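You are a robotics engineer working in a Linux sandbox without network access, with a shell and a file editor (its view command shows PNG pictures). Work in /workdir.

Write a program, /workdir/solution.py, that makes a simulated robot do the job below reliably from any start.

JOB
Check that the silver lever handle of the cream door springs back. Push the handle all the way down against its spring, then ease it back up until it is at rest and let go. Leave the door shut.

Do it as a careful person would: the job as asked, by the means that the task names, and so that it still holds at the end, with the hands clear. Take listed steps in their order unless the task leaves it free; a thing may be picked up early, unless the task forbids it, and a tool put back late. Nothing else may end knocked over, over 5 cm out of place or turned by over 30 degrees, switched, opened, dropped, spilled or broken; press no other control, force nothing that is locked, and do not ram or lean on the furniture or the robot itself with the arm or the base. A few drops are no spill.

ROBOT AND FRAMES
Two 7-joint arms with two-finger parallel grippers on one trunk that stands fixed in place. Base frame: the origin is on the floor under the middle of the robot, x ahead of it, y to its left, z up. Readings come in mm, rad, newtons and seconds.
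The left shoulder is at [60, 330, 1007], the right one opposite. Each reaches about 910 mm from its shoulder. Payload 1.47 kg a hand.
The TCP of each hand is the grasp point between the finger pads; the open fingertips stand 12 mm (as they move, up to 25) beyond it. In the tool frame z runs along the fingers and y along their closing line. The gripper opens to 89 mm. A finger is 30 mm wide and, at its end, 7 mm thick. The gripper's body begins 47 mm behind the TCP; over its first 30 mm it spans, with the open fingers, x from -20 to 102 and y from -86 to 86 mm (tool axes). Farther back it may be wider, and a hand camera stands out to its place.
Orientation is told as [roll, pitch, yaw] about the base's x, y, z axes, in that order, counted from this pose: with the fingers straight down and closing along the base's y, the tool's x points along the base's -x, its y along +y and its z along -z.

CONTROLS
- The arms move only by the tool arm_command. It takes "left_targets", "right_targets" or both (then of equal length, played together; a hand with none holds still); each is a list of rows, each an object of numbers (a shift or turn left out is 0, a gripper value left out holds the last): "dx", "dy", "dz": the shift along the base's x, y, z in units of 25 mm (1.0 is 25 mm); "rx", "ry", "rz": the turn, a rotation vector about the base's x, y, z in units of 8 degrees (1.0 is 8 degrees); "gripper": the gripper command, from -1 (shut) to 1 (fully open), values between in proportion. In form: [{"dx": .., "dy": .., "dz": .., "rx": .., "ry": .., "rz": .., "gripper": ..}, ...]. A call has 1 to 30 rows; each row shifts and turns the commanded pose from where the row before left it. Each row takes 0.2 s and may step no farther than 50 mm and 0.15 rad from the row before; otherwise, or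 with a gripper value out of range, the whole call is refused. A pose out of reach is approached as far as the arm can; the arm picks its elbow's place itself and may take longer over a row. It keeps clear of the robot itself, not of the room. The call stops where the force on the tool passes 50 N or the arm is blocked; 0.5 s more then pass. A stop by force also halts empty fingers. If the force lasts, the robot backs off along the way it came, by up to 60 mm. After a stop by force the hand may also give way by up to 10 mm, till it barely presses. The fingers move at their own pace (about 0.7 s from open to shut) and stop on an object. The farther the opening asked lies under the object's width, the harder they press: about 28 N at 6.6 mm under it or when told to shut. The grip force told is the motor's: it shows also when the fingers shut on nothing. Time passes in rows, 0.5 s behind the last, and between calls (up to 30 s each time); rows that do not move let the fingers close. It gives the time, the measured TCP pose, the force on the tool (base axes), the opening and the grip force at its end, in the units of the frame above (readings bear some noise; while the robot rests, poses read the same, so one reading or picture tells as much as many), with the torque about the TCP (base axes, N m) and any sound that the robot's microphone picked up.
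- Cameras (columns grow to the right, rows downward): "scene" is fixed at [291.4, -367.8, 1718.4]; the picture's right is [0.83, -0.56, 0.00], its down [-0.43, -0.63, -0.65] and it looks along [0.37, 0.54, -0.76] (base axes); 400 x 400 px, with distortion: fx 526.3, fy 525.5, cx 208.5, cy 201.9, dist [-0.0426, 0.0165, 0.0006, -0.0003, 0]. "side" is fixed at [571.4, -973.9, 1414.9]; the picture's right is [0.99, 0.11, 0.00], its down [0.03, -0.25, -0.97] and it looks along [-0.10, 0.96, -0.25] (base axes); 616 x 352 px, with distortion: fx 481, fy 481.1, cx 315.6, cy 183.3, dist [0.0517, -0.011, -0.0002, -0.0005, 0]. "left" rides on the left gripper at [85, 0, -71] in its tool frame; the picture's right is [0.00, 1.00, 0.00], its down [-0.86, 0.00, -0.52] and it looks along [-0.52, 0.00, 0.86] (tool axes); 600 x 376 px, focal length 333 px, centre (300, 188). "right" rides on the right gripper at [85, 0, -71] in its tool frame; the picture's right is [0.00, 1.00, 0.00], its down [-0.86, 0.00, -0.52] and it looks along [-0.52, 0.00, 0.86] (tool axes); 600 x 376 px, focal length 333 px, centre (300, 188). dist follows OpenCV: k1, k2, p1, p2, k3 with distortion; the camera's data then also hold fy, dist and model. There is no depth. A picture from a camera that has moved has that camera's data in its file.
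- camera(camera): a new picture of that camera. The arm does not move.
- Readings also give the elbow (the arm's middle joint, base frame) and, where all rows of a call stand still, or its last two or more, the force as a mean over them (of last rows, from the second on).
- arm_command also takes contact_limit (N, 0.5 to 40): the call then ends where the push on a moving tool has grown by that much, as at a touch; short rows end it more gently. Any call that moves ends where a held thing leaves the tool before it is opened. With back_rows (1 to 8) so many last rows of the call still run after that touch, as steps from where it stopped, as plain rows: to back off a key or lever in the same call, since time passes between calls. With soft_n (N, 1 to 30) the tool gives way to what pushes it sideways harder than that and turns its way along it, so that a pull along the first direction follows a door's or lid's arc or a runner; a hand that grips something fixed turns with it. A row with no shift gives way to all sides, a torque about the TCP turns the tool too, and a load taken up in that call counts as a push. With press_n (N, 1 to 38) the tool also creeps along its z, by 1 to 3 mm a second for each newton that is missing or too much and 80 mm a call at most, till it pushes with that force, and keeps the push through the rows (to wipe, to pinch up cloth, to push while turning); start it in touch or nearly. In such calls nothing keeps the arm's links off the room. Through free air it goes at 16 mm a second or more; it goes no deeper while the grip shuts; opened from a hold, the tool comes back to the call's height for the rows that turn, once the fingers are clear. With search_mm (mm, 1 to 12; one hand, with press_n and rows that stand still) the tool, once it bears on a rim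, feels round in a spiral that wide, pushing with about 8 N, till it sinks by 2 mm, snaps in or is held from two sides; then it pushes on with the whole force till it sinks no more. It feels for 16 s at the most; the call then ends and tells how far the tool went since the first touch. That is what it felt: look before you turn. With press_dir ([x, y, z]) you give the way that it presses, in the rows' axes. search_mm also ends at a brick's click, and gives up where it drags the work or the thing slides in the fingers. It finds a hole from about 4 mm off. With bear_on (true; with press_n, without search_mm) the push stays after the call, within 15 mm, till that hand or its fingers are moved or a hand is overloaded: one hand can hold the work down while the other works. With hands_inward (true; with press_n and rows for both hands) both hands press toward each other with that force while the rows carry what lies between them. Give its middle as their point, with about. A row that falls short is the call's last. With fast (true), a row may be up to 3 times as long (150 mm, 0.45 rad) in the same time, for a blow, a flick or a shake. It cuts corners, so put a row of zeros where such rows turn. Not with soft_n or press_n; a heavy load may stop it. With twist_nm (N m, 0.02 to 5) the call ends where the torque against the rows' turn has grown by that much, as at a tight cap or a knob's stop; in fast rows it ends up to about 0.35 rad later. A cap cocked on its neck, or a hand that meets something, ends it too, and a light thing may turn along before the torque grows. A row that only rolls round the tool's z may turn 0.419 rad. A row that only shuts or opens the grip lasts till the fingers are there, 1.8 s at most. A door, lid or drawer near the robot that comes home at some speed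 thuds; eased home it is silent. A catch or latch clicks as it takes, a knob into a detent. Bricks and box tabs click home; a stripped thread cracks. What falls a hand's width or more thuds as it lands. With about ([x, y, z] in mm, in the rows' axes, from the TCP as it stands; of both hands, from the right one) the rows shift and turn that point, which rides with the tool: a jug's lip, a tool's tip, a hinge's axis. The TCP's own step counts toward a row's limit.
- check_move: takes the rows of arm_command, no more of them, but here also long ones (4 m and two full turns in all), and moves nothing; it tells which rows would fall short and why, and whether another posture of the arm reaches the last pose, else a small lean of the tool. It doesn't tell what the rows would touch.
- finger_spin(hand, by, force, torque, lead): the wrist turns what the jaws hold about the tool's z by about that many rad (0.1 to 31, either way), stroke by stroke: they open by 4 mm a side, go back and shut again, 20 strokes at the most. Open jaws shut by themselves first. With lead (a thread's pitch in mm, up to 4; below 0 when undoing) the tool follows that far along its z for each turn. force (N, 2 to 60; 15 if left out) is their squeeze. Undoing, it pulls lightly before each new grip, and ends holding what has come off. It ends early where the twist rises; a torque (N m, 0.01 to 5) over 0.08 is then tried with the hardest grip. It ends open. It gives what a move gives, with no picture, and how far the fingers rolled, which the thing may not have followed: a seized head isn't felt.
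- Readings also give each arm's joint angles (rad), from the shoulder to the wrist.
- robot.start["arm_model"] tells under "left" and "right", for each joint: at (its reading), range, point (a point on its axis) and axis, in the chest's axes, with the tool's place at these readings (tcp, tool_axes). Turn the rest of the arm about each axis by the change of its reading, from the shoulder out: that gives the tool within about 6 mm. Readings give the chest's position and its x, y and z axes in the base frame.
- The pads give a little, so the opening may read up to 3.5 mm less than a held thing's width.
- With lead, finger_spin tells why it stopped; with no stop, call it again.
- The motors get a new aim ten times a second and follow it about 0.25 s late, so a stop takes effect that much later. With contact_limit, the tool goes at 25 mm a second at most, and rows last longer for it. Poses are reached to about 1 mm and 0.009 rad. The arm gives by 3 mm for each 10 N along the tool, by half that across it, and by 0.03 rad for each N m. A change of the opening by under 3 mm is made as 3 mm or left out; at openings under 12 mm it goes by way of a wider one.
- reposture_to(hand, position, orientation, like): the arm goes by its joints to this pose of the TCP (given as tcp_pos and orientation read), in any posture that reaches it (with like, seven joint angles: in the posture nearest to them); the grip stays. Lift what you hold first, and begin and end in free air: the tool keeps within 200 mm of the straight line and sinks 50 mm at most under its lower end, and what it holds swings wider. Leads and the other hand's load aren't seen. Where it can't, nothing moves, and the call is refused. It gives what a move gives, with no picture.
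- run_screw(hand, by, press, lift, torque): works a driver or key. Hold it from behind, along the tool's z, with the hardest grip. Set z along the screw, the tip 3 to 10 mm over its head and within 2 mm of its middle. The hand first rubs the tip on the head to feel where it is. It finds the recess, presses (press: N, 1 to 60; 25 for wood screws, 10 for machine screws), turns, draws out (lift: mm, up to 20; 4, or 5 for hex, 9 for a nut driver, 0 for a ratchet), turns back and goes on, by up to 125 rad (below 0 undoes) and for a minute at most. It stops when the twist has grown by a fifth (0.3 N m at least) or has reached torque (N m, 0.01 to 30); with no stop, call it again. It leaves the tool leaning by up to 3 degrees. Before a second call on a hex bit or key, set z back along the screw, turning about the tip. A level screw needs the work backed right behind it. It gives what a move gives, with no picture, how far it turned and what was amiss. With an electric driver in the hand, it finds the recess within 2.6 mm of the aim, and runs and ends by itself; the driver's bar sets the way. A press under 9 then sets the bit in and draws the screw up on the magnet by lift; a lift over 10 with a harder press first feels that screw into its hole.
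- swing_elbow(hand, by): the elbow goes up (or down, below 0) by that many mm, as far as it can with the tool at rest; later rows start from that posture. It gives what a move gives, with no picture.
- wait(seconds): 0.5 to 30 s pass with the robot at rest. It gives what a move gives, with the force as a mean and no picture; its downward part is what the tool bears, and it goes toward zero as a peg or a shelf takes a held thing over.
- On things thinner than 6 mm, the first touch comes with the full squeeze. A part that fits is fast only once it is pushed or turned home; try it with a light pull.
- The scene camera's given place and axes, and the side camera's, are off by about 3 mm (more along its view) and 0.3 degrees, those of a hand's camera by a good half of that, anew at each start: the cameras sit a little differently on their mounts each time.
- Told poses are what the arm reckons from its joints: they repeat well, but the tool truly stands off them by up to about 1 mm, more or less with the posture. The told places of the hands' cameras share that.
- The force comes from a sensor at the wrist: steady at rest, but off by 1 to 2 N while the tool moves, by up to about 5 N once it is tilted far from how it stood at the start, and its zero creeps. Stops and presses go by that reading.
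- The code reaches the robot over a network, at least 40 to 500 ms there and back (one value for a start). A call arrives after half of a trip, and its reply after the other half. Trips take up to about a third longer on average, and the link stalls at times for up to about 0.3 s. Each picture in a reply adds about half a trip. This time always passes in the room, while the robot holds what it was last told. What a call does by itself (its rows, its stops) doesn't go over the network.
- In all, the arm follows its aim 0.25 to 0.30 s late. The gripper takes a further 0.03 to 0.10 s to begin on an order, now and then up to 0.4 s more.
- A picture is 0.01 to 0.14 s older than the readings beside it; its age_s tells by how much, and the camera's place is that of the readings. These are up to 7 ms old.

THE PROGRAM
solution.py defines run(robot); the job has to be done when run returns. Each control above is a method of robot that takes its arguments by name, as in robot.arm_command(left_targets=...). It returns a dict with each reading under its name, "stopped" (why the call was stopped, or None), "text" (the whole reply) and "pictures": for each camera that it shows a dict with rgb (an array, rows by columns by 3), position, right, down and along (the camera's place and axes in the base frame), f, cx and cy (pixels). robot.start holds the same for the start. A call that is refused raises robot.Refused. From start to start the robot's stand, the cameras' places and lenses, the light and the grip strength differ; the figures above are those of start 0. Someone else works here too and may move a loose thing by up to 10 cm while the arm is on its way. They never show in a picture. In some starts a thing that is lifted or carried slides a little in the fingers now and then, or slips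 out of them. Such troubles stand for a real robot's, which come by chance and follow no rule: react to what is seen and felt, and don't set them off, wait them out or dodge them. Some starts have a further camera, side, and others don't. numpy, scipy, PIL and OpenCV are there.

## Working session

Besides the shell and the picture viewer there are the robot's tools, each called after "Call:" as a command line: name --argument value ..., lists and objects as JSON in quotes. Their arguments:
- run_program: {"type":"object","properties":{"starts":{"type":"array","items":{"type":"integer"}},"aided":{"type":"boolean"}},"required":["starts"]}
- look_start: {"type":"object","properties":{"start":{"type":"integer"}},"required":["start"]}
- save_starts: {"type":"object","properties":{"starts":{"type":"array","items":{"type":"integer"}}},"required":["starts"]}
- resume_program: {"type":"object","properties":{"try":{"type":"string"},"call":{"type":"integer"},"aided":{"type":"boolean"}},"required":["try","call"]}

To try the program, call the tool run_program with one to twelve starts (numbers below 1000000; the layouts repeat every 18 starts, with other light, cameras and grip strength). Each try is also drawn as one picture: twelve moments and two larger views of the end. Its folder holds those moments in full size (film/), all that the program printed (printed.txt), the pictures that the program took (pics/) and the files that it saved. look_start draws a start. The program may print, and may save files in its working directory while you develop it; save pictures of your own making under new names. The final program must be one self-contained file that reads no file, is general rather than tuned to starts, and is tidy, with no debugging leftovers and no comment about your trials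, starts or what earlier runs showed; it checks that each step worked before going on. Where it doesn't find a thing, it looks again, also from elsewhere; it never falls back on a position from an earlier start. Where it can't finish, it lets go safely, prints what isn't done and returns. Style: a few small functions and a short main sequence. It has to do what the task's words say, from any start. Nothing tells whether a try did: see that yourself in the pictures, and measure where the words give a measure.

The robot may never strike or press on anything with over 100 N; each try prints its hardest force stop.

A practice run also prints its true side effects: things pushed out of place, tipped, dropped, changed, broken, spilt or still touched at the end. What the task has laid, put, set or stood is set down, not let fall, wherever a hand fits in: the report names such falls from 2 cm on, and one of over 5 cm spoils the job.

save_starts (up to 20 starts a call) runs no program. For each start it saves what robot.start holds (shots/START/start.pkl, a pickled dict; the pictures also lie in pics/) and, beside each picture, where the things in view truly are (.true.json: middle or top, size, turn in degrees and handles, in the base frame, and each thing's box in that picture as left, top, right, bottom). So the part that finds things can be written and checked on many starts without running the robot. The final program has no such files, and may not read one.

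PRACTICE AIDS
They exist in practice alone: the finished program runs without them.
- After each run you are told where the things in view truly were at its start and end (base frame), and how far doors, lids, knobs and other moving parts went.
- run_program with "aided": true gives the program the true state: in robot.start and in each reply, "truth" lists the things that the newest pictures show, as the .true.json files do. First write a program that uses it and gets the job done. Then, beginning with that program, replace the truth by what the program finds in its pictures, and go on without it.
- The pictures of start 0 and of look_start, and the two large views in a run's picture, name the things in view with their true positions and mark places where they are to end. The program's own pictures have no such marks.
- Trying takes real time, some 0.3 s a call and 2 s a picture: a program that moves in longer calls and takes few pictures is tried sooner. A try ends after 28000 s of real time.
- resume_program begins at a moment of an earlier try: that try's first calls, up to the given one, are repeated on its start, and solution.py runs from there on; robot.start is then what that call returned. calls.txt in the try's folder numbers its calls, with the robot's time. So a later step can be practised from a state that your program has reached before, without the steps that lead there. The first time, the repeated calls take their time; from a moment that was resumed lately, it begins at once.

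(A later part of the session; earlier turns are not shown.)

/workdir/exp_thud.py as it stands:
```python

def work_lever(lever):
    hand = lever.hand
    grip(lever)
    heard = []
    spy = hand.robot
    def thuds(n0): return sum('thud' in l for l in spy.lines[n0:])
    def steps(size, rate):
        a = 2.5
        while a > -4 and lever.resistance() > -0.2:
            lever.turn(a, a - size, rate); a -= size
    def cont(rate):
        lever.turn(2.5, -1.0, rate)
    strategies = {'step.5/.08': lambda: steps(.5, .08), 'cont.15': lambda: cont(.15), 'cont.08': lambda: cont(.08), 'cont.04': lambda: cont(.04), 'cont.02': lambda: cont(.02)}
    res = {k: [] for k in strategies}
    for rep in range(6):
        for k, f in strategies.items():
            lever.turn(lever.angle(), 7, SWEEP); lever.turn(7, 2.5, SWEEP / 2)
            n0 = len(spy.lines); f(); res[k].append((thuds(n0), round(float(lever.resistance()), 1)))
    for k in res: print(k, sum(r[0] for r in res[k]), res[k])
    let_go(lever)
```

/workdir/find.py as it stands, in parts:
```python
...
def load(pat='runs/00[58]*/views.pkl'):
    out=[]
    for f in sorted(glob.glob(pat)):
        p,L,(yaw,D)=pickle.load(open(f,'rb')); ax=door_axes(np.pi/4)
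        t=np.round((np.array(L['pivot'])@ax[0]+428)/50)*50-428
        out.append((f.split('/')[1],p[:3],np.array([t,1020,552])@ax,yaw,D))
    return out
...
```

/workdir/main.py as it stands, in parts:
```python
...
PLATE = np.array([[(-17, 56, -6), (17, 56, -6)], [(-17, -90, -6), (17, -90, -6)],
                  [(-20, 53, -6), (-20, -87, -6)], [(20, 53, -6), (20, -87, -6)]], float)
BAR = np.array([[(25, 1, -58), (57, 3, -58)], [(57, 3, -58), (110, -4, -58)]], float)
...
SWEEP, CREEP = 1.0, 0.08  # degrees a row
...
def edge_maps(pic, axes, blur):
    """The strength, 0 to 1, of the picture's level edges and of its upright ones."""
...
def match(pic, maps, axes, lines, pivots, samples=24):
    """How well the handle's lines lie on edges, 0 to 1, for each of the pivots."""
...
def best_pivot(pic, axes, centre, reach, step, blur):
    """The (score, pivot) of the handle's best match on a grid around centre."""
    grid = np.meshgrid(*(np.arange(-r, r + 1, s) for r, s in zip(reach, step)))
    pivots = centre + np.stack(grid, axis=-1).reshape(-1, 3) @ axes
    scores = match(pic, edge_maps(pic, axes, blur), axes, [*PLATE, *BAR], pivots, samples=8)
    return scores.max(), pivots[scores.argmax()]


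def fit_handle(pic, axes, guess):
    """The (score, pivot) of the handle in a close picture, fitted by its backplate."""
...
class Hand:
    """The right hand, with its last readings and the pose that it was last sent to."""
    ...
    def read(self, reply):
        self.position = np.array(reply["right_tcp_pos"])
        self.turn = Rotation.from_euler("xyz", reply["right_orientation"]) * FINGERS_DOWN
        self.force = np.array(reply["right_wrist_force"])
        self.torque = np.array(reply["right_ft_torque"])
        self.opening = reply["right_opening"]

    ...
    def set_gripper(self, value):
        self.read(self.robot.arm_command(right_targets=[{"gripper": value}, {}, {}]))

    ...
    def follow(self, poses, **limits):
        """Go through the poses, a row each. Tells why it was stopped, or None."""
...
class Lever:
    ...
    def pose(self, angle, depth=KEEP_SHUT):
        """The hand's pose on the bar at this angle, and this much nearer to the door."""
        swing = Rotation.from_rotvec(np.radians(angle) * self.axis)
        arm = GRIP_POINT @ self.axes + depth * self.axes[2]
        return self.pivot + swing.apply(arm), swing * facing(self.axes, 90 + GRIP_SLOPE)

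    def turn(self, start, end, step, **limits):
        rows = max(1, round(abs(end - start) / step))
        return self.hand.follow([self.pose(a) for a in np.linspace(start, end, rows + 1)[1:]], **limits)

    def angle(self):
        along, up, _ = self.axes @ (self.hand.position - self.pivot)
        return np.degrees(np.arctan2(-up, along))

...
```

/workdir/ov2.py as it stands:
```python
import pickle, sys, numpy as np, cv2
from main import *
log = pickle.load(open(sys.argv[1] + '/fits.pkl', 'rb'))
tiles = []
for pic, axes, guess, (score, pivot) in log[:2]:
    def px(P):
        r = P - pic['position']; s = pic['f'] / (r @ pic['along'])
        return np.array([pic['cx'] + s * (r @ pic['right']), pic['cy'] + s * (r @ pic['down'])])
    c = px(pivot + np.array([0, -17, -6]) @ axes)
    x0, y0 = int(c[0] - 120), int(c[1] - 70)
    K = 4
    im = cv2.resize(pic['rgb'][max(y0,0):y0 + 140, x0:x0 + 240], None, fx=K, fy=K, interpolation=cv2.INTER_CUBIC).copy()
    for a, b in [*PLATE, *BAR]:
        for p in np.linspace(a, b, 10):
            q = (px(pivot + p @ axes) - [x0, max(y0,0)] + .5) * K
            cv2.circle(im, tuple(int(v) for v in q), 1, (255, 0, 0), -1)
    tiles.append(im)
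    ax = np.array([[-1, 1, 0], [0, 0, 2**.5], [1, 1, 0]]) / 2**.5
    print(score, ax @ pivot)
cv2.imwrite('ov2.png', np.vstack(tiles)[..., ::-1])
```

Call:
run_program --starts '[30,10,0,1]' --aided true

```text
start 30: the program ran to its end; ended at 396 s after 122 calls; force stops 0; side effects: panel door lever is still touched; picture: runs/011_start30/film.png
truly, at the start (base frame, mm): door lever middle [750.0, 59.0, 1021.0], turned to -0.0 degrees (shut 0.0, open 40.0); door middle [546.0, 263.0, 999.0], turned to 0.0 degrees (shut 0.0, open 100.0)
truly, at the end (base frame, mm): door lever middle [750.0, 59.0, 1018.0], turned to 3.7 degrees (shut 0.0, open 40.0); door middle [546.0, 263.0, 999.0], turned to 0.0 degrees (shut 0.0, open 100.0)
truly, parts that move: door lever turns from 0 (shut) to 40 (open) degrees: -0 at the start, -0 to 12.9 on the way, 3.7 at the end; door turns from 0 (shut) to 100 (open) degrees: 0 at the start, 0 to 0 on the way, 0 at the end
handle search: match 0.59
pivot err [ 0.   2.  -6.2] scores [0.63, 0.57]
Not done: row 1 steps farther than a row can; nothing moved
maxF 12.5

start 10: the program ran to its end; ended at 387 s after 124 calls; force stops 0; side effects: panel door lever is still touched; picture: runs/011_start10/film.png
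truly, at the start (base frame, mm): door lever middle [750.0, 59.0, 1021.0], turned to -0.0 degrees (shut 0.0, open 40.0); door middle [546.0, 263.0, 999.0], turned to 0.0 degrees (shut 0.0, open 100.0)
truly, at the end (base frame, mm): door lever middle [750.0, 59.0, 1017.0], turned to 5.0 degrees (shut 0.0, open 40.0); door middle [546.0, 263.0, 999.0], turned to -0.0 degrees (shut 0.0, open 100.0)
truly, parts that move: door lever turns from 0 (shut) to 40 (open) degrees: -0 at the start, -0 to 13.7 on the way, 5 at the end; door turns from 0 (shut) to 100 (open) degrees: 0 at the start, 0 to 0 on the way, -0 at the end
handle search: match 0.60
pivot err [3.7 3.1 0.2] scores [0.66, 0.63]
Not done: row 1 steps farther than a row can; nothing moved
maxF 11.9

start 0: the program ran to its end; ended at 447 s after 121 calls; force stops 0; side effects: panel door lever is still touched; picture: runs/011_start0/film.png
truly, at the start (base frame, mm): door lever middle [679.0, 130.0, 1021.0], turned to -0.0 degrees (shut 0.0, open 40.0); door middle [475.0, 334.0, 999.0], turned to 0.0 degrees (shut 0.0, open 100.0)
truly, at the end (base frame, mm): door lever middle [679.0, 129.0, 1018.0], turned to 3.9 degrees (shut 0.0, open 40.0); door middle [475.0, 333.0, 999.0], turned to 0.1 degrees (shut 0.0, open 100.0)
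truly, parts that move: door lever turns from 0 (shut) to 40 (open) degrees: -0 at the start, -0 to 13.6 on the way, 3.9 at the end; door turns from 0 (shut) to 100 (open) degrees: 0 at the start, 0 to 0.1 on the way, 0.1 at the end
handle search: match 0.62
pivot err [-0.1  1.2  1.7] scores [0.77, 0.61]
Not done: row 1 steps farther than a row can; nothing moved
maxF 13.8

start 1: the program ran to its end; ended at 418 s after 124 calls; force stops 0; side effects: panel door lever is still touched; picture: runs/011_start1/film.png
truly, at the start (base frame, mm): door lever middle [750.0, 59.0, 1021.0], turned to -0.0 degrees (shut 0.0, open 40.0); door middle [546.0, 263.0, 999.0], turned to 0.0 degrees (shut 0.0, open 100.0)
truly, at the end (base frame, mm): door lever middle [750.0, 59.0, 1018.0], turned to 4.0 degrees (shut 0.0, open 40.0); door middle [546.0, 263.0, 999.0], turned to -0.0 degrees (shut 0.0, open 100.0)
truly, parts that move: door lever turns from 0 (shut) to 40 (open) degrees: -0 at the start, -0 to 13.1 on the way, 4 at the end; door turns from 0 (shut) to 100 (open) degrees: 0 at the start, 0 to 0.1 on the way, -0 at the end
handle search: match 0.61
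pivot err [1.4 3.3 2.6] scores [0.64, 0.6]
Not done: row 1 steps farther than a row can; nothing moved
maxF 11.6
```

```bash
cd /workdir && sed -E 's/ q \[[^]]*\]//' runs/011_start30/trace.txt | cut -c1-220 | sed -n '6,130p'; tail -3 runs/011_start30/calls.txt | cut -c1-600
```

```text
arm_command t22.9 p[-440.7 1021.3  494.1] F[-1.1  0.2 -0.3] T[ 0.01  0.17 -0.01] open 88.8 ang 0.5 res 0.0 now [-0.0, 0.0] None []
arm_command t25.9 p[-440.7 1020.6  494.1] F[-0.6 -1.8 -0.4] T[ 0.06  0.21 -0.16] open 15.6 ang 0.9 res -0.32 now [-0.0, 0.0] None []
arm_command t26.8 p[-440.7 1020.6  494.1] F[ 0.4  0.4 -2.3] T[ 0.13  0.04 -0.  ] open 15.6 ang -0.0 res 0.03 now [-0.0, -0.0] None []
arm_command t28.8 p[-441.2 1011.7  494. ] F[ 2.3  0.2 -4.2] T[-0.04 -0.03  0.44] open 15.6 ang 5.9 res 0.47 now [5.8, -0.0] None []
arm_command t31.3 p[-441.  1018.   494.3] F[ 2.2  0.4 -5.6] T[0.16 0.07 0.32] open 15.6 ang 1.7 res 0.35 now [1.6, -0.0] None []
arm_command t33.1 p[-440.9 1018.7  493.9] F[ 2.4  0.2 -4.5] T[ 0.01 -0.11  0.24] open 15.6 ang 1.3 res 0.26 now [1.1, -0.0] None []
arm_command t35.0 p[-440.9 1019.6  494.2] F[ 2.4  0.3 -4.1] T[-0.02 -0.07  0.36] open 15.6 ang 0.7 res 0.39 now [0.7, -0.0] None []
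arm_command t36.9 p[-440.8 1020.2  494.3] F[ 1.5  0.3 -2.1] T[0.11 0.19 0.24] open 15.6 ang 0.3 res 0.26 now [0.1, -0.0] None []
arm_command t38.7 p[-440.9 1020.3  494.3] F[ 2.9  0.1 -2.6] T[ 0.11 -0.07  0.14] open 15.6 ang 0.2 res 0.15 now [0.1, -0.0] None []
arm_command t40.6 p[-440.9 1020.5  494.3] F[ 2.6  0.2 -1.8] T[-0.08 -0.01 -0.11] open 15.6 ang 0.1 res -0.1 now [-0.0, -0.0] None []
arm_command t42.4 p[-440.9 1020.5  494.3] F[ 3.3  0.2 -1.7] T[-0.01 -0.14  0.03] open 15.6 ang 0.1 res 0.04 now [-0.0, -0.0] None []
arm_command t44.3 p[-440.9 1020.5  494.4] F[ 2.9  0.2 -1.5] T[-0.06 -0.16 -0.37] open 15.6 ang 0.1 res -0.35 now [-0.0, -0.0] None []
arm_command t46.3 p[-441.5 1010.6  494.4] F[ 2.4  0.6 -2.3] T[0.12 0.5  0.18] open 15.6 ang 6.7 res 0.25 now [6.4, -0.0] None []
arm_command t48.8 p[-441.  1017.2  494.6] F[ 2.8  0.7 -2.9] T[0.16 0.2  0.11] open 15.6 ang 2.3 res 0.17 now [2.1, -0.0] None []
arm_command t54.0 p[-441.  1020.7  494.3] F[ 2.3  0.  -1.7] T[ 0.11  0.37 -0.49] open 15.6 ang -0.1 res -0.5 now [-0.0, -0.0] None ['heard: thud']
arm_command t56.1 p[-441.6 1010.7  494.5] F[ 3.5  1.2 -3.3] T[-0.04  0.17  0.06] open 15.6 ang 6.6 res 0.2 now [6.5, -0.0] None []
arm_command t58.5 p[-441.1 1016.7  494.5] F[ 3.8  0.4 -2.5] T[0.11 0.18 0.1 ] open 15.6 ang 2.6 res 0.14 now [2.5, -0.0] None []
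arm_command t65.3 p[-441.  1020.5  494.3] F[ 2.8  0.2 -2.1] T[-0.13  0.2   0.08] open 15.6 ang 0.1 res 0.1 now [0.0, -0.0] None []
arm_command t68.8 p[-441.  1020.6  494.3] F[ 3.   0.4 -1.7] T[-0.07 -0.11 -0.57] open 15.6 ang -0.0 res -0.53 now [-0.0, -0.0] None []
arm_command t70.8 p[-441.7 1010.5  494.6] F[ 2.8  2.7 -1.8] T[ 0.04  0.21 -0.07] open 15.6 ang 6.8 res 0.18 now [6.7, -0.0] None []
arm_command t73.3 p[-441.2 1016.8  494.7] F[ 3.   1.4 -1.9] T[-0.13 -0.01 -0.04] open 15.6 ang 2.5 res 0.1 now [2.4, -0.0] None []
arm_command t80.0 p[-441.2 1019.   494.8] F[ 2.6  1.3 -1.6] T[ 0.06  0.23 -0.02] open 15.6 ang 1.1 res 0.09 now [1.0, -0.0] None []
arm_command t86.6 p[-441.2 1020.7  494.9] F[ 2.5  0.6 -1.5] T[ 0.04  0.09 -0.11] open 15.6 ang -0.1 res -0.06 now [-0.0, -0.0] None []
arm_command t92.9 p[-441.4 1020.8  495.1] F[ 2.6 -0.3 -1.2] T[ 0.11  0.09 -0.67] open 15.6 ang -0.1 res -0.7 now [-0.0, -0.0] None []
arm_command t94.9 p[-441.9 1011.7  495. ] F[ 2.8  0.3 -1.3] T[0.15 0.14 0.09] open 15.6 ang 6.0 res 0.14 now [6.0, -0.0] None []
arm_command t97.4 p[-441.4 1017.7  495. ] F[ 3.   0.1 -1.5] T[0.13 0.17 0.13] open 15.6 ang 1.9 res 0.15 now [2.0, -0.0] None []
arm_command t104.0 p[-441.7 1018.5  495.3] F[ 2.8  0.8 -2.1] T[-0.    0.21  0.1 ] open 15.6 ang 1.4 res 0.17 now [1.5, -0.0] None []
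arm_command t110.7 p[-441.7 1019.   495.3] F[ 1.9  2.9 -1.2] T[ 0.16  0.5  -0.08] open 15.6 ang 1.1 res 0.17 now [1.2, -0.0] None []
arm_command t117.3 p[-441.8 1019.2  495.4] F[1.7 3.5 0.8] T[ 0.24  0.14 -0.16] open 15.6 ang 0.9 res 0.14 now [0.8, 0.0] None []
arm_command t124.0 p[-441.9 1019.5  495.5] F[ 2.1  4.  -0.7] T[ 0.16  0.48 -0.2 ] open 15.6 ang 0.7 res 0.14 now [0.7, 0.0] None []
arm_command t130.7 p[-441.8 1019.7  495.1] F[1.9 4.2 0.6] T[ 0.06  0.1  -0.25] open 15.6 ang 0.6 res 0.1 now [0.5, 0.0] None []
arm_command t136.3 p[-441.7 1020.6  495.5] F[ 2.7  4.7 -0.4] T[-0.01  0.24 -0.28] open 15.6 ang -0.0 res 0.12 now [0.1, -0.0] None []
arm_command t138.3 p[-442.5 1008.9  495.3] F[ 2.9  5.8 -0.1] T[ 0.13 -0.04 -0.3 ] open 15.6 ang 7.9 res 0.22 now [7.9, 0.0] None []
arm_command t140.8 p[-441.9 1014.4  495.4] F[2.2 4.6 0.8] T[ 0.14  0.13 -0.33] open 15.6 ang 4.2 res 0.07 now [4.2, 0.0] None []
arm_command t142.7 p[-442.1 1015.8  495.3] F[2.2 5.6 0.8] T[ 0.04 -0.05 -0.36] open 15.6 ang 3.2 res 0.12 now [3.4, 0.0] None []
arm_command t144.5 p[-441.9 1016.4  495. ] F[2.2 6.2 0.4] T[ 0.23  0.11 -0.41] open 15.6 ang 2.8 res 0.12 now [2.8, 0.0] None []
arm_command t146.4 p[-441.9 1017.   495.3] F[1.8 5.6 0.1] T[ 0.08  0.17 -0.36] open 15.6 ang 2.4 res 0.12 now [2.5, 0.0] None []
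arm_command t148.2 p[-441.9 1018.   495.5] F[ 1.8  6.2 -0.1] T[ 0.1   0.19 -0.37] open 15.6 ang 1.7 res 0.16 now [1.9, 0.0] None []
arm_command t150.1 p[-441.8 1018.9  495.1] F[2.3 6.1 0.4] T[ 0.02 -0.06 -0.4 ] open 15.6 ang 1.1 res 0.12 now [1.2, 0.0] None []
arm_command t151.9 p[-441.8 1019.1  495.5] F[ 3.   6.2 -0.7] T[ 0.01 -0.13 -0.4 ] open 15.6 ang 1.0 res 0.13 now [1.0, -0.0] None []
arm_command t153.8 p[-441.7 1020.   495.3] F[2.6 6.  1.1] T[ 0.06 -0.12 -0.4 ] open 15.6 ang 0.4 res 0.11 now [0.4, 0.0] None []
arm_command t155.7 p[-441.9 1020.9  495. ] F[2.2 6.4 1.1] T[ 0.11  0.03 -0.59] open 15.6 ang -0.2 res -0.05 now [-0.0, 0.0] None []
arm_command t157.5 p[-441.9 1020.9  495. ] F[2.3 6.1 1.3] T[ 0.07 -0.04 -0.78] open 15.6 ang -0.2 res -0.26 now [-0.0, 0.0] None []
arm_command t159.6 p[-442.7 1008.6  495.5] F[3.3 5.8 0.2] T[-0.08 -0.15 -0.35] open 15.6 ang 8.1 res 0.17 now [8.2, 0.0] None []
arm_command t162.0 p[-442.1 1014.7  495.7] F[ 2.3  6.7 -0. ] T[ 0.11  0.05 -0.45] open 15.6 ang 4.0 res 0.13 now [4.0, 0.0] None []
arm_command t167.3 p[-442.  1020.3  495.3] F[3.  7.6 0.6] T[-0.07 -0.2  -0.54] open 15.6 ang 0.2 res 0.11 now [0.4, 0.0] None ['heard: thud']
arm_command t169.4 p[-442.9 1008.7  495.2] F[2.6 7.  0.4] T[ 0.04  0.09 -0.42] open 15.6 ang 8.1 res 0.19 now [8.0, 0.0] None []
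arm_command t171.8 p[-442.2 1014.7  495.4] F[2.6 7.3 0.4] T[ 0.09 -0.12 -0.49] open 15.6 ang 4.0 res 0.14 now [4.0, 0.0] None []
arm_command t178.5 p[-441.9 1018.4  495.7] F[3.2 7.6 0.5] T[ 0.13  0.19 -0.51] open 15.6 ang 1.5 res 0.14 now [1.5, 0.0] None []
arm_command t181.9 p[-442.1 1019.9  495.5] F[2.8 7.8 0.1] T[ 0.17  0.24 -0.51] open 15.6 ang 0.5 res 0.15 now [0.7, 0.0] None []
arm_command t184.0 p[-442.9 1008.1  495.6] F[ 2.7  8.8 -0.1] T[ 0.18  0.08 -0.54] open 15.6 ang 8.5 res 0.22 now [8.5, -0.0] None []
arm_command t186.5 p[-442.2 1014.5  495.8] F[2.4 8.8 0.6] T[ 0.16  0.15 -0.63] open 15.6 ang 4.1 res 0.13 now [4.1, 0.0] None []
arm_command t193.1 p[-442.3 1016.6  495.6] F[ 2.4  7.5 -0.1] T[ 0.23  0.32 -0.47] open 15.6 ang 2.7 res 0.17 now [2.7, 0.0] None []
arm_command t199.8 p[-441.9 1018.7  495.5] F[2.1 7.1 0.9] T[-0.01 -0.15 -0.5 ] open 15.6 ang 1.3 res 0.1 now [1.3, 0.0] None []
arm_command t206.0 p[-442.2 1020.6  495.5] F[3.  5.5 0.2] T[ 0.18  0.29 -0.28] open 15.6 ang -0.0 res 0.19 now [0.0, 0.0] None []
arm_command t208.1 p[-442.9 1009.1  495.4] F[ 2.1  6.6 -0.6] T[ 0.33  0.47 -0.35] open 15.6 ang 7.8 res 0.22 now [7.7, 0.0] None []
arm_command t210.5 p[-442.3 1015.4  495.6] F[2.3 6.4 0.6] T[ 0.17  0.06 -0.41] open 15.6 ang 3.5 res 0.14 now [3.5, 0.0] None []
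arm_command t217.2 p[-442.4 1016.5  495.4] F[1.7 7.3 0.4] T[ 0.29  0.45 -0.45] open 15.6 ang 2.8 res 0.17 now [2.9, 0.0] None []
arm_command t223.9 p[-442.4 1016.5  495.4] F[1.7 7.7 0.4] T[ 0.35  0.44 -0.45] open 15.6 ang 2.8 res 0.2 now [2.9, 0.0] None []
arm_command t230.5 p[-442.4 1017.   495.4] F[2.6 7.5 0.4] T[ 0.25  0.31 -0.47] open 15.6 ang 2.4 res 0.17 now [2.6, 0.0] None []
arm_command t237.2 p[-442.4 1017.5  495.5] F[1.7 8.9 0.6] T[ 0.38  0.48 -0.55] open 15.6 ang 2.1 res 0.2 now [2.3, 0.0] None []
arm_command t243.8 p[-442.1 1018.   495.4] F[2.8 9.3 0.6] T[-0.08 -0.25 -0.69] open 15.6 ang 1.8 res 0.11 now [1.8, 0.0] None []
arm_command t249.5 p[-442.1 1018.5  495.4] F[2.3 9.2 0.4] T[ 0.33  0.46 -0.6 ] open 15.6 ang 1.4 res 0.18 now [1.5, 0.0] None []
arm_command t251.4 p[-443.1 1007.   495.6] F[2.7 9.8 0.4] T[ 0.17  0.15 -0.65] open 15.6 ang 9.2 res 0.2 now [9.4, 0.0] None []
arm_command t253.8 p[-442.5 1012.9  495.8] F[ 2.7  9.7 -0.3] T[ 0.28  0.28 -0.64] open 15.6 ang 5.2 res 0.2 now [5.3, -0.0] None []
arm_command t255.7 p[-442.5 1013.7  496. ] F[ 2.3 10.1 -0.6] T[ 0.13  0.1  -0.68] open 15.6 ang 4.7 res 0.19 now [4.7, -0.0] None []
arm_command t257.5 p[-442.4 1014.7  496.1] F[ 2.6 11.1 -0.4] T[ 0.13  0.   -0.8 ] open 15.6 ang 4.0 res 0.15 now [4.0, -0.0] None []
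arm_command t259.4 p[-442.4 1014.9  496.1] F[ 2.5  9.5 -0.2] T[ 0.22  0.22 -0.63] open 15.6 ang 3.9 res 0.18 now [3.9, 0.0] None []
arm_command t261.2 p[-442.4 1015.6  496. ] F[ 2.9  9.6 -0.1] T[ 0.31  0.28 -0.61] open 15.6 ang 3.4 res 0.21 now [3.4, -0.0] None []
arm_command t263.2 p[-442.4 1016.5  495.9] F[ 3.3 10.2 -0.3] T[ 0.32  0.27 -0.66] open 15.6 ang 2.8 res 0.21 now [2.8, -0.0] None []
arm_command t265.1 p[-442.4 1017.   495.7] F[ 2.1 11.5  0.1] T[ 0.13  0.06 -0.84] open 16.1 ang 2.4 res 0.13 now [2.5, 0.0] None []
arm_command t266.9 p[-442.2 1017.8  496. ] F[ 2.8 10.7 -0.1] T[ 0.01 -0.09 -0.8 ] open 15.6 ang 1.9 res 0.11 now [2.0, -0.0] None []
arm_command t268.7 p[-442.4 1018.5  495.8] F[ 4.  10.8  0.9] T[-0.02 -0.19 -0.78] open 16.1 ang 1.4 res 0.14 now [1.4, 0.0] None []
arm_command t270.6 p[-442.2 1019.2  496. ] F[ 4.2 11.1  0.9] T[-0.04 -0.18 -0.84] open 16.1 ang 0.9 res 0.1 now [1.0, 0.0] None []
arm_command t272.4 p[-442.3 1020.2  495.9] F[ 3.6 10.5  0.6] T[ 0.28  0.28 -0.72] open 16.1 ang 0.3 res 0.16 now [0.5, 0.0] None ['heard: thud']
arm_command t274.3 p[-442.3 1020.2  495.7] F[ 4.  11.2  1.1] T[ 0.   -0.2  -0.82] open 16.1 ang 0.3 res 0.13 now [0.5, 0.0] None []
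arm_command t276.1 p[-442.4 1020.7  495.8] F[4.2 9.8 0.5] T[ 0.32  0.29 -0.69] open 16.1 ang -0.1 res 0.13 now [-0.0, 0.0] None []
arm_command t278.0 p[-442.3 1020.7  495.9] F[3.6 9.9 0.1] T[-0.   -0.21 -0.83] open 16.3 ang -0.1 res 0.0 now [-0.0, 0.0] None []
arm_command t280.0 p[-443.7 1005.4  496. ] F[ 2.  11.7 -0. ] T[ 0.13  0.02 -0.81] open 16.1 ang 10.3 res 0.19 now [10.3, -0.0] None []
arm_command t282.5 p[-442.6 1011.4  496. ] F[ 3.5 10.6 -0.5] T[-0.04 -0.16 -0.73] open 16.3 ang 6.2 res 0.2 now [6.3, -0.0] None []
arm_command t287.7 p[-442.1 1016.   495.9] F[ 3.5 10.7  1.1] T[-0.03 -0.19 -0.78] open 16.3 ang 3.1 res 0.14 now [3.1, 0.0] None []
arm_command t289.2 p[-443.7 1004.7  495.9] F[ 2.2 12.2  0.1] T[ 0.28  0.15 -0.86] open 16.3 ang 10.8 res 0.19 now [10.9, -0.0] None []
arm_command t291.7 p[-442.6 1010.3  496.1] F[ 2.3 11.9 -0.6] T[ 0.06 -0.07 -0.88] open 16.3 ang 7.0 res 0.14 now [7.0, -0.0] None []
arm_command t298.3 p[-442.5 1013.5  496.1] F[ 3.  10.4 -0.3] T[ 0.18  0.17 -0.72] open 16.8 ang 4.8 res 0.17 now [4.7, -0.0] None []
arm_command t301.8 p[-442.3 1015.4  495.9] F[ 3.2 11.1  0.5] T[ 0.4   0.4  -0.74] open 16.8 ang 3.5 res 0.2 now [3.5, 0.0] None []
arm_command t303.1 p[-443.8 1003.9  496. ] F[ 2.3 11.2  0.1] T[ 0.27  0.21 -0.75] open 16.8 ang 11.3 res 0.21 now [11.3, -0.0] None []
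arm_command t305.5 p[-442.7 1009.7  495.9] F[ 3.3 10.7 -0.6] T[-0.08 -0.2  -0.77] open 16.8 ang 7.4 res 0.17 now [7.4, -0.0] None []
arm_command t312.2 p[-442.5 1012.4  496. ] F[ 3.5 10.2  0.4] T[-0.02 -0.13 -0.76] open 16.8 ang 5.5 res 0.13 now [5.7, 0.0] None []
arm_command t318.9 p[-442.4 1015.1  495.5] F[ 3.  10.6  1.1] T[ 0.08  0.07 -0.79] open 16.3 ang 3.7 res 0.12 now [3.6, 0.0] None []
arm_command t325.1 p[-442.3 1017.4  495.6] F[ 3.6 10.9  0.9] T[ 0.11  0.02 -0.81] open 16.1 ang 2.2 res 0.12 now [2.1, 0.0] None []
arm_command t326.8 p[-443.5 1006.4  496. ] F[ 2.1 10.4  0.3] T[ 0.21  0.16 -0.72] open 16.1 ang 9.7 res 0.17 now [9.5, 0.0] None []
arm_command t329.4 p[-442.6 1012.9  495.6] F[ 4.4 10.1  1. ] T[-0.08 -0.18 -0.77] open 16.1 ang 5.2 res 0.12 now [5.3, 0.0] None []
arm_command t336.1 p[-442.4 1013.6  495.5] F[ 3.7 11.3  1.1] T[-0.01 -0.16 -0.81] open 16.1 ang 4.7 res 0.17 now [4.8, 0.0] None []
arm_command t342.8 p[-442.4 1013.3  495.4] F[ 3.1 11.3  0.8] T[ 0.13  0.03 -0.83] open 16.1 ang 4.9 res 0.15 now [5.0, 0.0] None []
arm_command t349.4 p[-442.4 1014.   495.8] F[ 3.  11.2  1.1] T[ 0.18  0.18 -0.83] open 16.3 ang 4.5 res 0.13 now [4.5, 0.0] None []
arm_command t356.1 p[-442.3 1013.8  495.7] F[ 3.4 11.   0.7] T[-0.03 -0.14 -0.81] open 16.3 ang 4.6 res 0.15 now [4.6, 0.0] None []
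arm_command t362.7 p[-442.2 1013.7  495.5] F[ 3.4 10.3  0.7] T[ 0.17  0.2  -0.72] open 16.8 ang 4.7 res 0.17 now [4.7, 0.0] None []
arm_command t368.4 p[-442.2 1013.5  495.8] F[ 3.1 12.1  0.8] T[ 0.11 -0.03 -0.9 ] open 17.3 ang 4.8 res 0.15 now [4.8, 0.0] None []
arm_command t369.4 p[-444.1 1001.6  495.9] F[ 1.8 11.7 -0.4] T[ 0.37  0.32 -0.76] open 17.3 ang 12.9 res 0.23 now [12.9, 0.0] None []
arm_command t371.9 p[-443.1 1007.8  496.1] F[ 3.1 11.3 -0.4] T[-0.06 -0.13 -0.86] open 17.3 ang 8.7 res 0.12 now [8.7, -0.0] None []
arm_command t373.7 p[-443.  1007.8  496. ] F[ 2.7 11.5  0.7] T[ 0.01 -0.02 -0.87] open 17.3 ang 8.7 res 0.13 now [8.6, 0.0] None []
arm_command t375.6 p[-443.1 1008.5  496. ] F[ 3.3 10.6  0.5] T[ 0.3   0.26 -0.72] open 17.5 ang 8.2 res 0.2 now [8.2, 0.0] None []
arm_command t377.4 p[-442.9 1009.7  495.9] F[ 3.5 10.8  0.8] T[ 0.21  0.17 -0.76] open 17.5 ang 7.4 res 0.18 now [7.5, 0.0] None []
arm_command t379.3 p[-442.8 1009.9  495.8] F[ 2.8 11.   1. ] T[ 0.27  0.24 -0.78] open 17.5 ang 7.2 res 0.17 now [7.3, 0.0] None []
arm_command t381.2 p[-442.6 1010.5  495.6] F[ 3.5 10.5  0.6] T[ 0.21  0.19 -0.74] open 17.5 ang 6.8 res 0.18 now [6.8, 0.0] None []
arm_command t383.0 p[-442.6 1011.5  496. ] F[ 3.  10.6  1.3] T[ 0.33  0.37 -0.79] open 17.5 ang 6.2 res 0.12 now [6.1, 0.0] None []
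arm_command t384.9 p[-442.6 1011.7  495.9] F[ 3.7 10.6  1. ] T[-0.08 -0.15 -0.8 ] open 17.5 ang 6.0 res 0.13 now [5.9, 0.0] None []
arm_command t386.9 p[-442.2 1013.   495.8] F[ 3.7 11.6  1.1] T[ 0.27  0.13 -0.86] open 17.5 ang 5.1 res 0.14 now [5.2, 0.0] None []
arm_command t388.8 p[-442.2 1013.3  496. ] F[ 3.9 11.2 -0.6] T[ 0.31  0.32 -0.86] open 17.5 ang 4.9 res 0.11 now [5.0, -0.0] None []
arm_command t390.6 p[-442.4 1013.6  496. ] F[ 4.1 11.2  0.8] T[-0.04 -0.18 -0.87] open 17.5 ang 4.7 res 0.1 now [4.6, 0.0] None []
arm_command t392.5 p[-442.1 1014.8  495.8] F[ 4.2 10.5  0.9] T[ 0.23  0.24 -0.74] open 17.5 ang 3.9 res 0.17 now [3.9, 0.0] None []
arm_command t394.4 p[-442.1 1014.8  495.9] F[ 5.5 10.6 -1.6] T[ 0.18  0.12 -0.74] open 17.5 ang 3.9 res 0.19 now [3.9, -0.0] None []
arm_command t396.2 p[-442.  1015.   495.9] F[ 3.6 11.5  0.4] T[ 0.37  0.38 -0.81] open 18.0 ang 3.8 res 0.18 now [3.7, 0.0] None []
119 392.5 s arm_command
120 394.4 s arm_command
121 396.2 s arm_command
```

```bash
cd /workdir && python3 - <<'EOF'
s = open('exp_thud.py').read()
s = s.replace("'cont.15': lambda: cont(.15), 'cont.08': lambda: cont(.08), 'cont.04': lambda: cont(.04), 'cont.02': lambda: cont(.02)", "'cont.08': lambda: cont(.08), 'cont.05': lambda: cont(.05), 'step.25/.05': lambda: steps(.25, .05)")
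s = s.replace("            lever.turn(lever.angle(), 7, SWEEP);", "            hand.set_gripper(1); hand.follow([lever.pose(0)], twist_nm=5); resync(lever); hand.set_gripper(-1)\n            lever.turn(0, 7, SWEEP);")
s = s.replace("for rep in range(6)", "for rep in range(5)")
s += '''
def resync(lever):
    hand = lever.hand
    hand.aim = hand.position, hand.turn
    hand.follow([lever.pose(0)])
'''
open('exp_thud.py','w').write(s)
EOF
(cat main.py dev.py exp_thud.py; echo "QUIET = True") > solution.py; python3 -c "import solution"; for s in 0 1 10; do echo start $s; grep -n thud runs/011_start$s/trace.txt | sed -E 's/ q \[[^]]*\]//' | cut -c1-200; done
```

```text
start 0
start 1
46:arm_command t161.0 p[-440.9 1019.4  504. ] F[ 3.   5.1 -2.8] T[-0.33 -0.5  -0.5 ] open 15.6 ang 0.5 res 0.13 now [0.5, -0.0] None ['heard: thud']
start 10
28:arm_command t83.4 p[-439.5 1020.9  500.2] F[-0.1  2.9 -4.8] T[ 0.07 -0.01 -0.14] open 15.5 ang 0.2 res 0.1 now [0.1, -0.0] None ['heard: thud']
47:arm_command t150.9 p[-438.9 1020.3  500.7] F[-1.4  7.6 -1.1] T[ 0.01 -0.16 -0.55] open 15.5 ang 0.6 res 0.09 now [0.5, -0.0] None ['heard: thud']
```

Call:
run_program --starts '[30,10,0,1]' --aided true

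```text
start 30: the program ran to its end; ended at 522 s after 245 calls; force stops 0; side effects: none; picture: runs/012_start30/film.png
truly, at the start (base frame, mm): door lever middle [750.0, 59.0, 1021.0], turned to -0.0 degrees (shut 0.0, open 40.0); door middle [546.0, 263.0, 999.0], turned to 0.0 degrees (shut 0.0, open 100.0)
truly, at the end (base frame, mm): door lever middle [749.0, 58.0, 1021.0], turned to -0.0 degrees (shut 0.0, open 40.0); door middle [545.0, 262.0, 999.0], turned to 0.1 degrees (shut 0.0, open 100.0)
truly, parts that move: door lever turns from 0 (shut) to 40 (open) degrees: -0 at the start, -0 to 7.1 on the way, -0 at the end; door turns from 0 (shut) to 100 (open) degrees: 0 at the start, 0 to 0.1 on the way, 0.1 at the end
handle search: match 0.59
pivot err [ 2.2  2.7 -1.2] scores [0.66, 0.59]
step.5/.08 0 [(0, -0.3), (0, -0.5), (0, -0.5), (0, -0.5), (0, -0.6)]
cont.08 1 [(0, -0.5), (1, -0.6), (0, -0.5), (0, -0.3), (0, -0.3)]
cont.05 0 [(0, -1.1), (0, -1.0), (0, -1.2), (0, -0.7), (0, -0.9)]
step.25/.05 2 [(1, -0.3), (1, -0.3), (0, -0.3), (0, -0.5), (0, -0.6)]
after letting go: lever 1.2 degrees from its rest, door 10.7 mm from its place
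Not done: the lever or the door is not back in its place
maxF 9.2

start 10: the program ran to its end; ended at 508 s after 249 calls; force stops 0; side effects: none; picture: runs/012_start10/film.png
truly, at the start (base frame, mm): door lever middle [750.0, 59.0, 1021.0], turned to -0.0 degrees (shut 0.0, open 40.0); door middle [546.0, 263.0, 999.0], turned to 0.0 degrees (shut 0.0, open 100.0)
truly, at the end (base frame, mm): door lever middle [749.0, 58.0, 1021.0], turned to -0.0 degrees (shut 0.0, open 40.0); door middle [545.0, 263.0, 999.0], turned to 0.1 degrees (shut 0.0, open 100.0)
truly, parts that move: door lever turns from 0 (shut) to 40 (open) degrees: -0 at the start, -0 to 7.1 on the way, -0 at the end; door turns from 0 (shut) to 100 (open) degrees: 0 at the start, 0 to 0.1 on the way, 0.1 at the end
handle search: match 0.59
pivot err [ 1.6  2.4 -5.2] scores [0.63, 0.6]
step.5/.08 0 [(0, -0.4), (0, -0.5), (0, -0.2), (0, -0.2), (0, -0.3)]
cont.08 1 [(1, -0.5), (0, -0.2), (0, -0.4), (0, -0.3), (0, -0.0)]
cont.05 1 [(0, -1.4), (0, -1.2), (0, -1.3), (0, -1.3), (1, -1.2)]
step.25/.05 0 [(0, -0.4), (0, -0.6), (0, -0.6), (0, -0.4), (0, -0.5)]
after letting go: lever 0.2 degrees from its rest, door 8.6 mm from its place
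Not done: the lever or the door is not back in its place
maxF 11.1

start 0: the program ran to its end; ended at 643 s after 250 calls; force stops 0; side effects: none; picture: runs/012_start0/film.png
truly, at the start (base frame, mm): door lever middle [679.0, 130.0, 1021.0], turned to -0.0 degrees (shut 0.0, open 40.0); door middle [475.0, 334.0, 999.0], turned to 0.0 degrees (shut 0.0, open 100.0)
truly, at the end (base frame, mm): door lever middle [679.0, 129.0, 1021.0], turned to -0.0 degrees (shut 0.0, open 40.0); door middle [475.0, 333.0, 999.0], turned to 0.1 degrees (shut 0.0, open 100.0)
truly, parts that move: door lever turns from 0 (shut) to 40 (open) degrees: -0 at the start, -0 to 7.1 on the way, -0 at the end; door turns from 0 (shut) to 100 (open) degrees: 0 at the start, 0 to 0.1 on the way, 0.1 at the end
handle search: match 0.62
pivot err [0.2 1.2 2. ] scores [0.77, 0.63]
step.5/.08 0 [(0, -0.5), (0, -0.8), (0, -0.3), (0, -0.6), (0, -0.4)]
cont.08 0 [(0, -0.8), (0, -0.4), (0, -0.5), (0, -0.4), (0, -0.6)]
cont.05 0 [(0, -1.2), (0, -1.1), (0, -0.7), (0, -1.0), (0, -1.1)]
step.25/.05 0 [(0, -0.4), (0, -0.3), (0, -0.3), (0, -0.5), (0, -0.4)]
after letting go: lever 0.2 degrees from its rest, door 1.3 mm from its place
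Done: the handle went down to its stop and is back at rest; the door is shut.
maxF 7.4

start 1: the program ran to its end; ended at 577 s after 249 calls; force stops 0; side effects: none; picture: runs/012_start1/film.png
truly, at the start (base frame, mm): door lever middle [750.0, 59.0, 1021.0], turned to -0.0 degrees (shut 0.0, open 40.0); door middle [546.0, 263.0, 999.0], turned to 0.0 degrees (shut 0.0, open 100.0)
truly, at the end (base frame, mm): door lever middle [749.0, 58.0, 1021.0], turned to -0.0 degrees (shut 0.0, open 40.0); door middle [546.0, 263.0, 999.0], turned to 0.1 degrees (shut 0.0, open 100.0)
truly, parts that move: door lever turns from 0 (shut) to 40 (open) degrees: -0 at the start, -0 to 6.9 on the way, -0 at the end; door turns from 0 (shut) to 100 (open) degrees: 0 at the start, 0 to 0.1 on the way, 0.1 at the end
handle search: match 0.61
pivot err [-0.6  1.7 -5. ] scores [0.64, 0.55]
step.5/.08 1 [(1, -0.4), (0, -0.5), (0, -0.6), (0, -0.7), (0, -0.4)]
cont.08 0 [(0, -0.5), (0, -0.2), (0, -0.3), (0, -0.6), (0, -0.9)]
cont.05 0 [(0, -0.8), (0, -1.0), (0, -1.0), (0, -1.0), (0, -1.2)]
step.25/.05 1 [(1, -0.2), (0, -0.5), (0, -0.4), (0, -0.6), (0, -0.5)]
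after letting go: lever -0.8 degrees from its rest, door 0.5 mm from its place
Done: the handle went down to its stop and is back at rest; the door is shut.
maxF 11.2
```

```bash
cd /workdir && sed -i 's/in log\[:2\]/in log[1:3]/' ov2.py && python3 ov2.py runs/012_start30 && python3 - <<'EOF'
import pickle, glob, numpy as np
ax = np.array([[-1, 1, 0], [0, 0, 2**.5], [1, 1, 0]]) / 2**.5
for f in sorted(glob.glob('runs/01[012]*/fits.pkl')):
    out = []
    for pic, axes, guess, (score, p) in pickle.load(open(f, 'rb')):
        p = ax @ p
        out.append(str((p - [np.round((p[0] + 428) / 50) * 50 - 428, 1020, 552]).round(1)))
    print(f, *out)
EOF
```

```text
0.5889859964623223 [-524.18375129 1021.96369715  551.10876139]
0.5834134889604901 [-518.94221888 1019.67804055  540.49256811]
runs/010_start0/fits.pkl [-0.5  0.9  2.7] [0.8 1.1 1.2] [1.  1.2 1.1]
runs/010_start10/fits.pkl [ 2.1  6.1 -1.3] [ 4.8  1.4 -1.3] [ 4.5  1.4 -1.2]
runs/010_start30/fits.pkl [-2.6  0.4 -8.8] [ 3.8  1.8 -0.6] [ 3.4  2.1 -0.2]
runs/011_start0/fits.pkl [-0.3  1.   2.1] [0.2 1.3 1.3]
runs/011_start1/fits.pkl [2.9 5.6 5. ] [-0.1  1.   0.1]
runs/011_start10/fits.pkl [3.2 4.8 1.4] [ 4.2  1.3 -1.1]
runs/011_start30/fits.pkl [ -3.    2.  -11.3] [ 3.1  2.  -1. ]
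runs/012_start0/fits.pkl [-0.3  1.   2.1] [0.7 1.4 1.9] [0.6 1.1 0.6]
runs/012_start1/fits.pkl [-1.2  2.6 -9.4] [-0.1  0.8 -0.6] [-0.5  0.5 -1.1]
runs/012_start10/fits.pkl [-1.3  3.3 -9.1] [ 4.6  1.6 -1.4] [ 7.  -0.3 -9.9]
runs/012_start30/fits.pkl [ 0.7  3.3 -1.6] [ 3.8  2.  -0.9] [  9.1  -0.3 -11.5]
```

View /workdir/ov2.png

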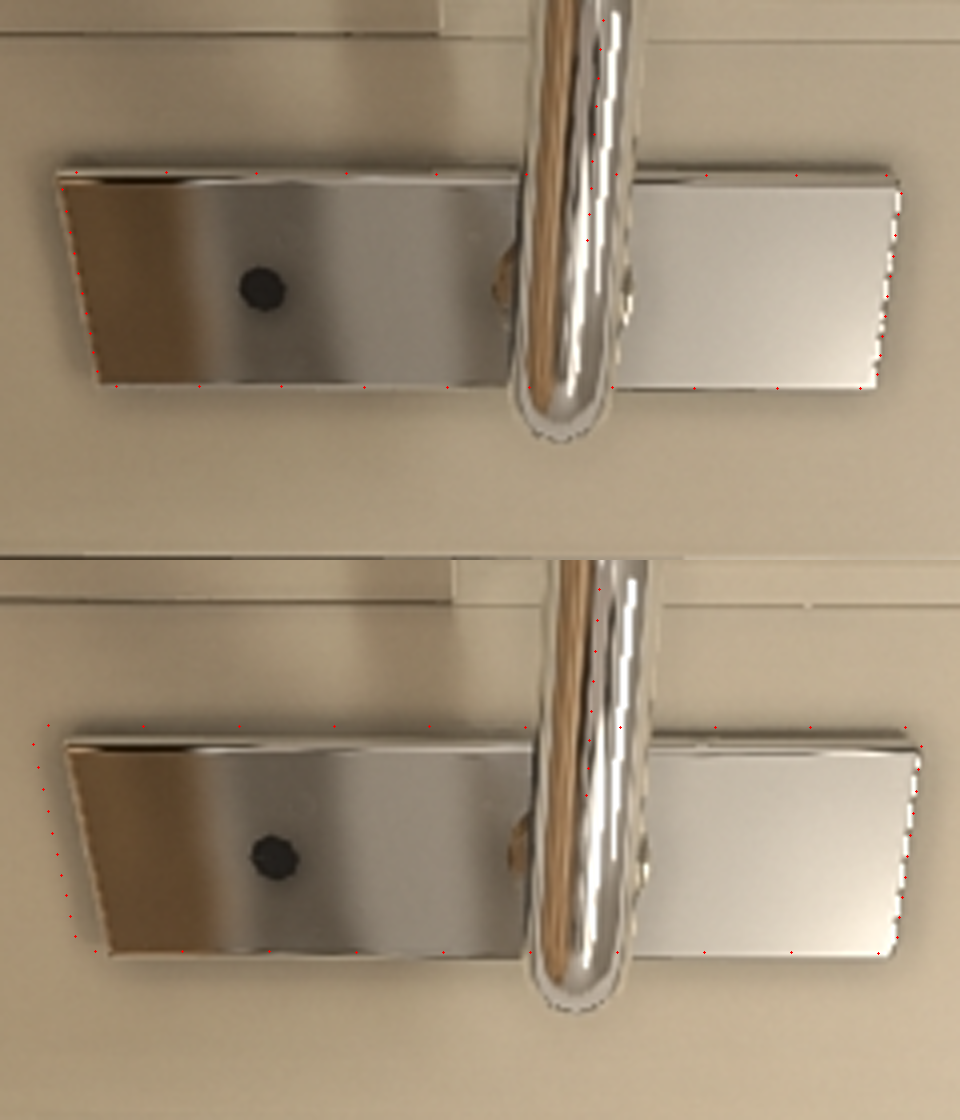

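```bash
cd /workdir && cat > fitcmp.py <<'EOF'
import pickle, glob, time, numpy as np
from main import *
ax = np.array([[-1, 1, 0], [0, 0, 2**.5], [1, 1, 0]]) / 2**.5
def err(p):
    p = ax @ p
    return p - [np.round((p[0] + 428) / 50) * 50 - 428, 1020, 552]
def fine(pic, axes, centre, blur, lines, samples):
    grid = np.meshgrid(*(np.arange(-r, r + .1, s) for r, s in zip((8, 6, 16), (.5, .5, 1))))
    pivots = centre + np.stack(grid, axis=-1).reshape(-1, 3) @ axes
    sc = match(pic, edge_maps(pic, axes, blur), axes, lines, pivots, samples=samples)
    return sc.max(), pivots[sc.argmax()]
res = {}
files = sorted(glob.glob('runs/*/fits.pkl'))
print(len(files))
for f in files:
    for item in pickle.load(open(f, 'rb')):
        try: pic, axes, guess, (score, p) = item
        except Exception: continue
        if np.shape(axes) != (3, 3): continue
        s0, rough = best_pivot(pic, axes, guess, (24, 24, 36), (2, 2, 4), blur=2.5)
        res.setdefault('old', []).append([*err(fit_handle(pic, axes, guess)[1]), s0])
        res.setdefault('rough', []).append([*err(rough), s0])
        for blur in (1.2, 0.9, 0.7):
            for name, lines, n in (('plate', PLATE, 16), ('all', [*PLATE, *BAR], 16)):
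                t = time.time(); s, q = fine(pic, axes, rough, blur, lines, n); dt = time.time() - t
                res.setdefault(f'{name}{blur}', []).append([*err(q), s])
print(dt)
for k, v in res.items():
    v = np.array(v); print(k, len(v), 'mean', v.mean(0).round(2), 'sd', v.std(0).round(2), 'min', v.min(0).round(2), 'max', v.max(0).round(2))
EOF
python3 fitcmp.py
cat > exp_round.py <<'EOF'

def run(robot):
    hand = Hand(robot)
    for step in (0.03, 0.04, 0.06, 0.074, 0.124, 0.16, 0.24, 0.26, 1.04):
        p0 = hand.position
        for _ in range(3 if step < 1 else 1): hand.read(robot.arm_command(right_targets=[{'dz': -step / 25}] * 30))
        print('dz', step, ((hand.position - p0) / (90 if step < 1 else 30)).round(4))
    for step in (0.02, 0.05, 0.083, 0.12):
        t0 = hand.turn
        for _ in range(3): hand.read(robot.arm_command(right_targets=[{'rz': step / 8}] * 30))
        print('rz', step, ((hand.turn * t0.inv()).as_rotvec(degrees=True) / 90).round(4))
EOF
cat main.py exp_round.py > solution.py
```

```text
14
0.19361209869384766
old 29 mean [ 1.74  1.81 -1.82  0.63] sd [2.75 1.51 4.46 0.05] min [ -3.03  -0.32 -11.51   0.55] max [9.06 6.11 5.04 0.77]
rough 29 mean [ 0.49  1.06 -2.35  0.63] sd [3.04 1.99 5.22 0.05] min [ -3.3   -1.41 -14.09   0.55] max [8.83 8.   4.18 0.77]
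plate1.2 29 mean [ 1.68  2.18 -0.33  0.67] sd [1.8  1.71 2.09 0.05] min [-0.97  0.59 -3.53  0.56] max [4.64 6.   7.19 0.79]
all1.2 29 mean [ 1.15  1.83 -1.62  0.61] sd [2.08 1.48 3.34 0.06] min [-2.68  0.   -9.92  0.54] max [4.17 6.   2.51 0.76]
plate0.9 29 mean [ 1.87  2.26 -0.02  0.65] sd [1.76 1.78 2.2  0.06] min [-0.57  0.59 -3.    0.52] max [4.64 7.5  7.19 0.78]
all0.9 29 mean [ 1.27  2.01 -1.75  0.59] sd [2.43 1.66 3.64 0.05] min [-3.84 -1.   -8.93  0.53] max [5.15 6.   7.19 0.72]
plate0.7 29 mean [ 1.96  2.28 -0.05  0.63] sd [1.85 1.7  2.17 0.06] min [-0.57  0.59 -3.    0.49] max [4.64 7.5  7.19 0.76]
all0.7 29 mean [ 1.14  1.87 -2.06  0.57] sd [2.69 1.66 4.17 0.05] min [-4.33 -1.   -9.89  0.5 ] max [5.15 6.   9.2  0.7 ]
```

Call:
run_program --starts '[0]' --aided true

```text
start 0: the program ran to its end; ended at 262 s after 37 calls; force stops 0; side effects: none; picture: runs/013_start0/film.png
truly, at the start (base frame, mm): door lever middle [679.0, 130.0, 1021.0], turned to -0.0 degrees (shut 0.0, open 40.0); door middle [475.0, 334.0, 999.0], turned to 0.0 degrees (shut 0.0, open 100.0)
truly, at the end (base frame, mm): door lever middle [679.0, 130.0, 1021.0], turned to -0.0 degrees (shut 0.0, open 40.0); door middle [475.0, 334.0, 999.0], turned to 0.0 degrees (shut 0.0, open 100.0)
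truly, parts that move: door lever turns from 0 (shut) to 40 (open) degrees: -0 at the start, -0 to -0 on the way, -0 at the end; door turns from 0 (shut) to 100 (open) degrees: 0 at the start, 0 to 0 on the way, 0 at the end
dz 0.03 [0. 0. 0.]
dz 0.04 [0. 0. 0.]
dz 0.06 [ 0.0011  0.0022 -0.1011]
dz 0.074 [-0.0011  0.0011 -0.0989]
dz 0.124 [-0.0011  0.0022 -0.1022]
dz 0.16 [-0.0022 -0.0044 -0.1978]
dz 0.24 [ 0.0033 -0.0044 -0.1967]
dz 0.26 [ 0.0044  0.0056 -0.3067]
dz 1.04 [ 0.     -0.0033 -1.0133]
rz 0.02 [0.     0.     0.0166]
rz 0.05 [0.     0.     0.0497]
rz 0.083 [ 0.0002 -0.0013  0.0834]
rz 0.12 [0.0006 0.0002 0.1171]
```

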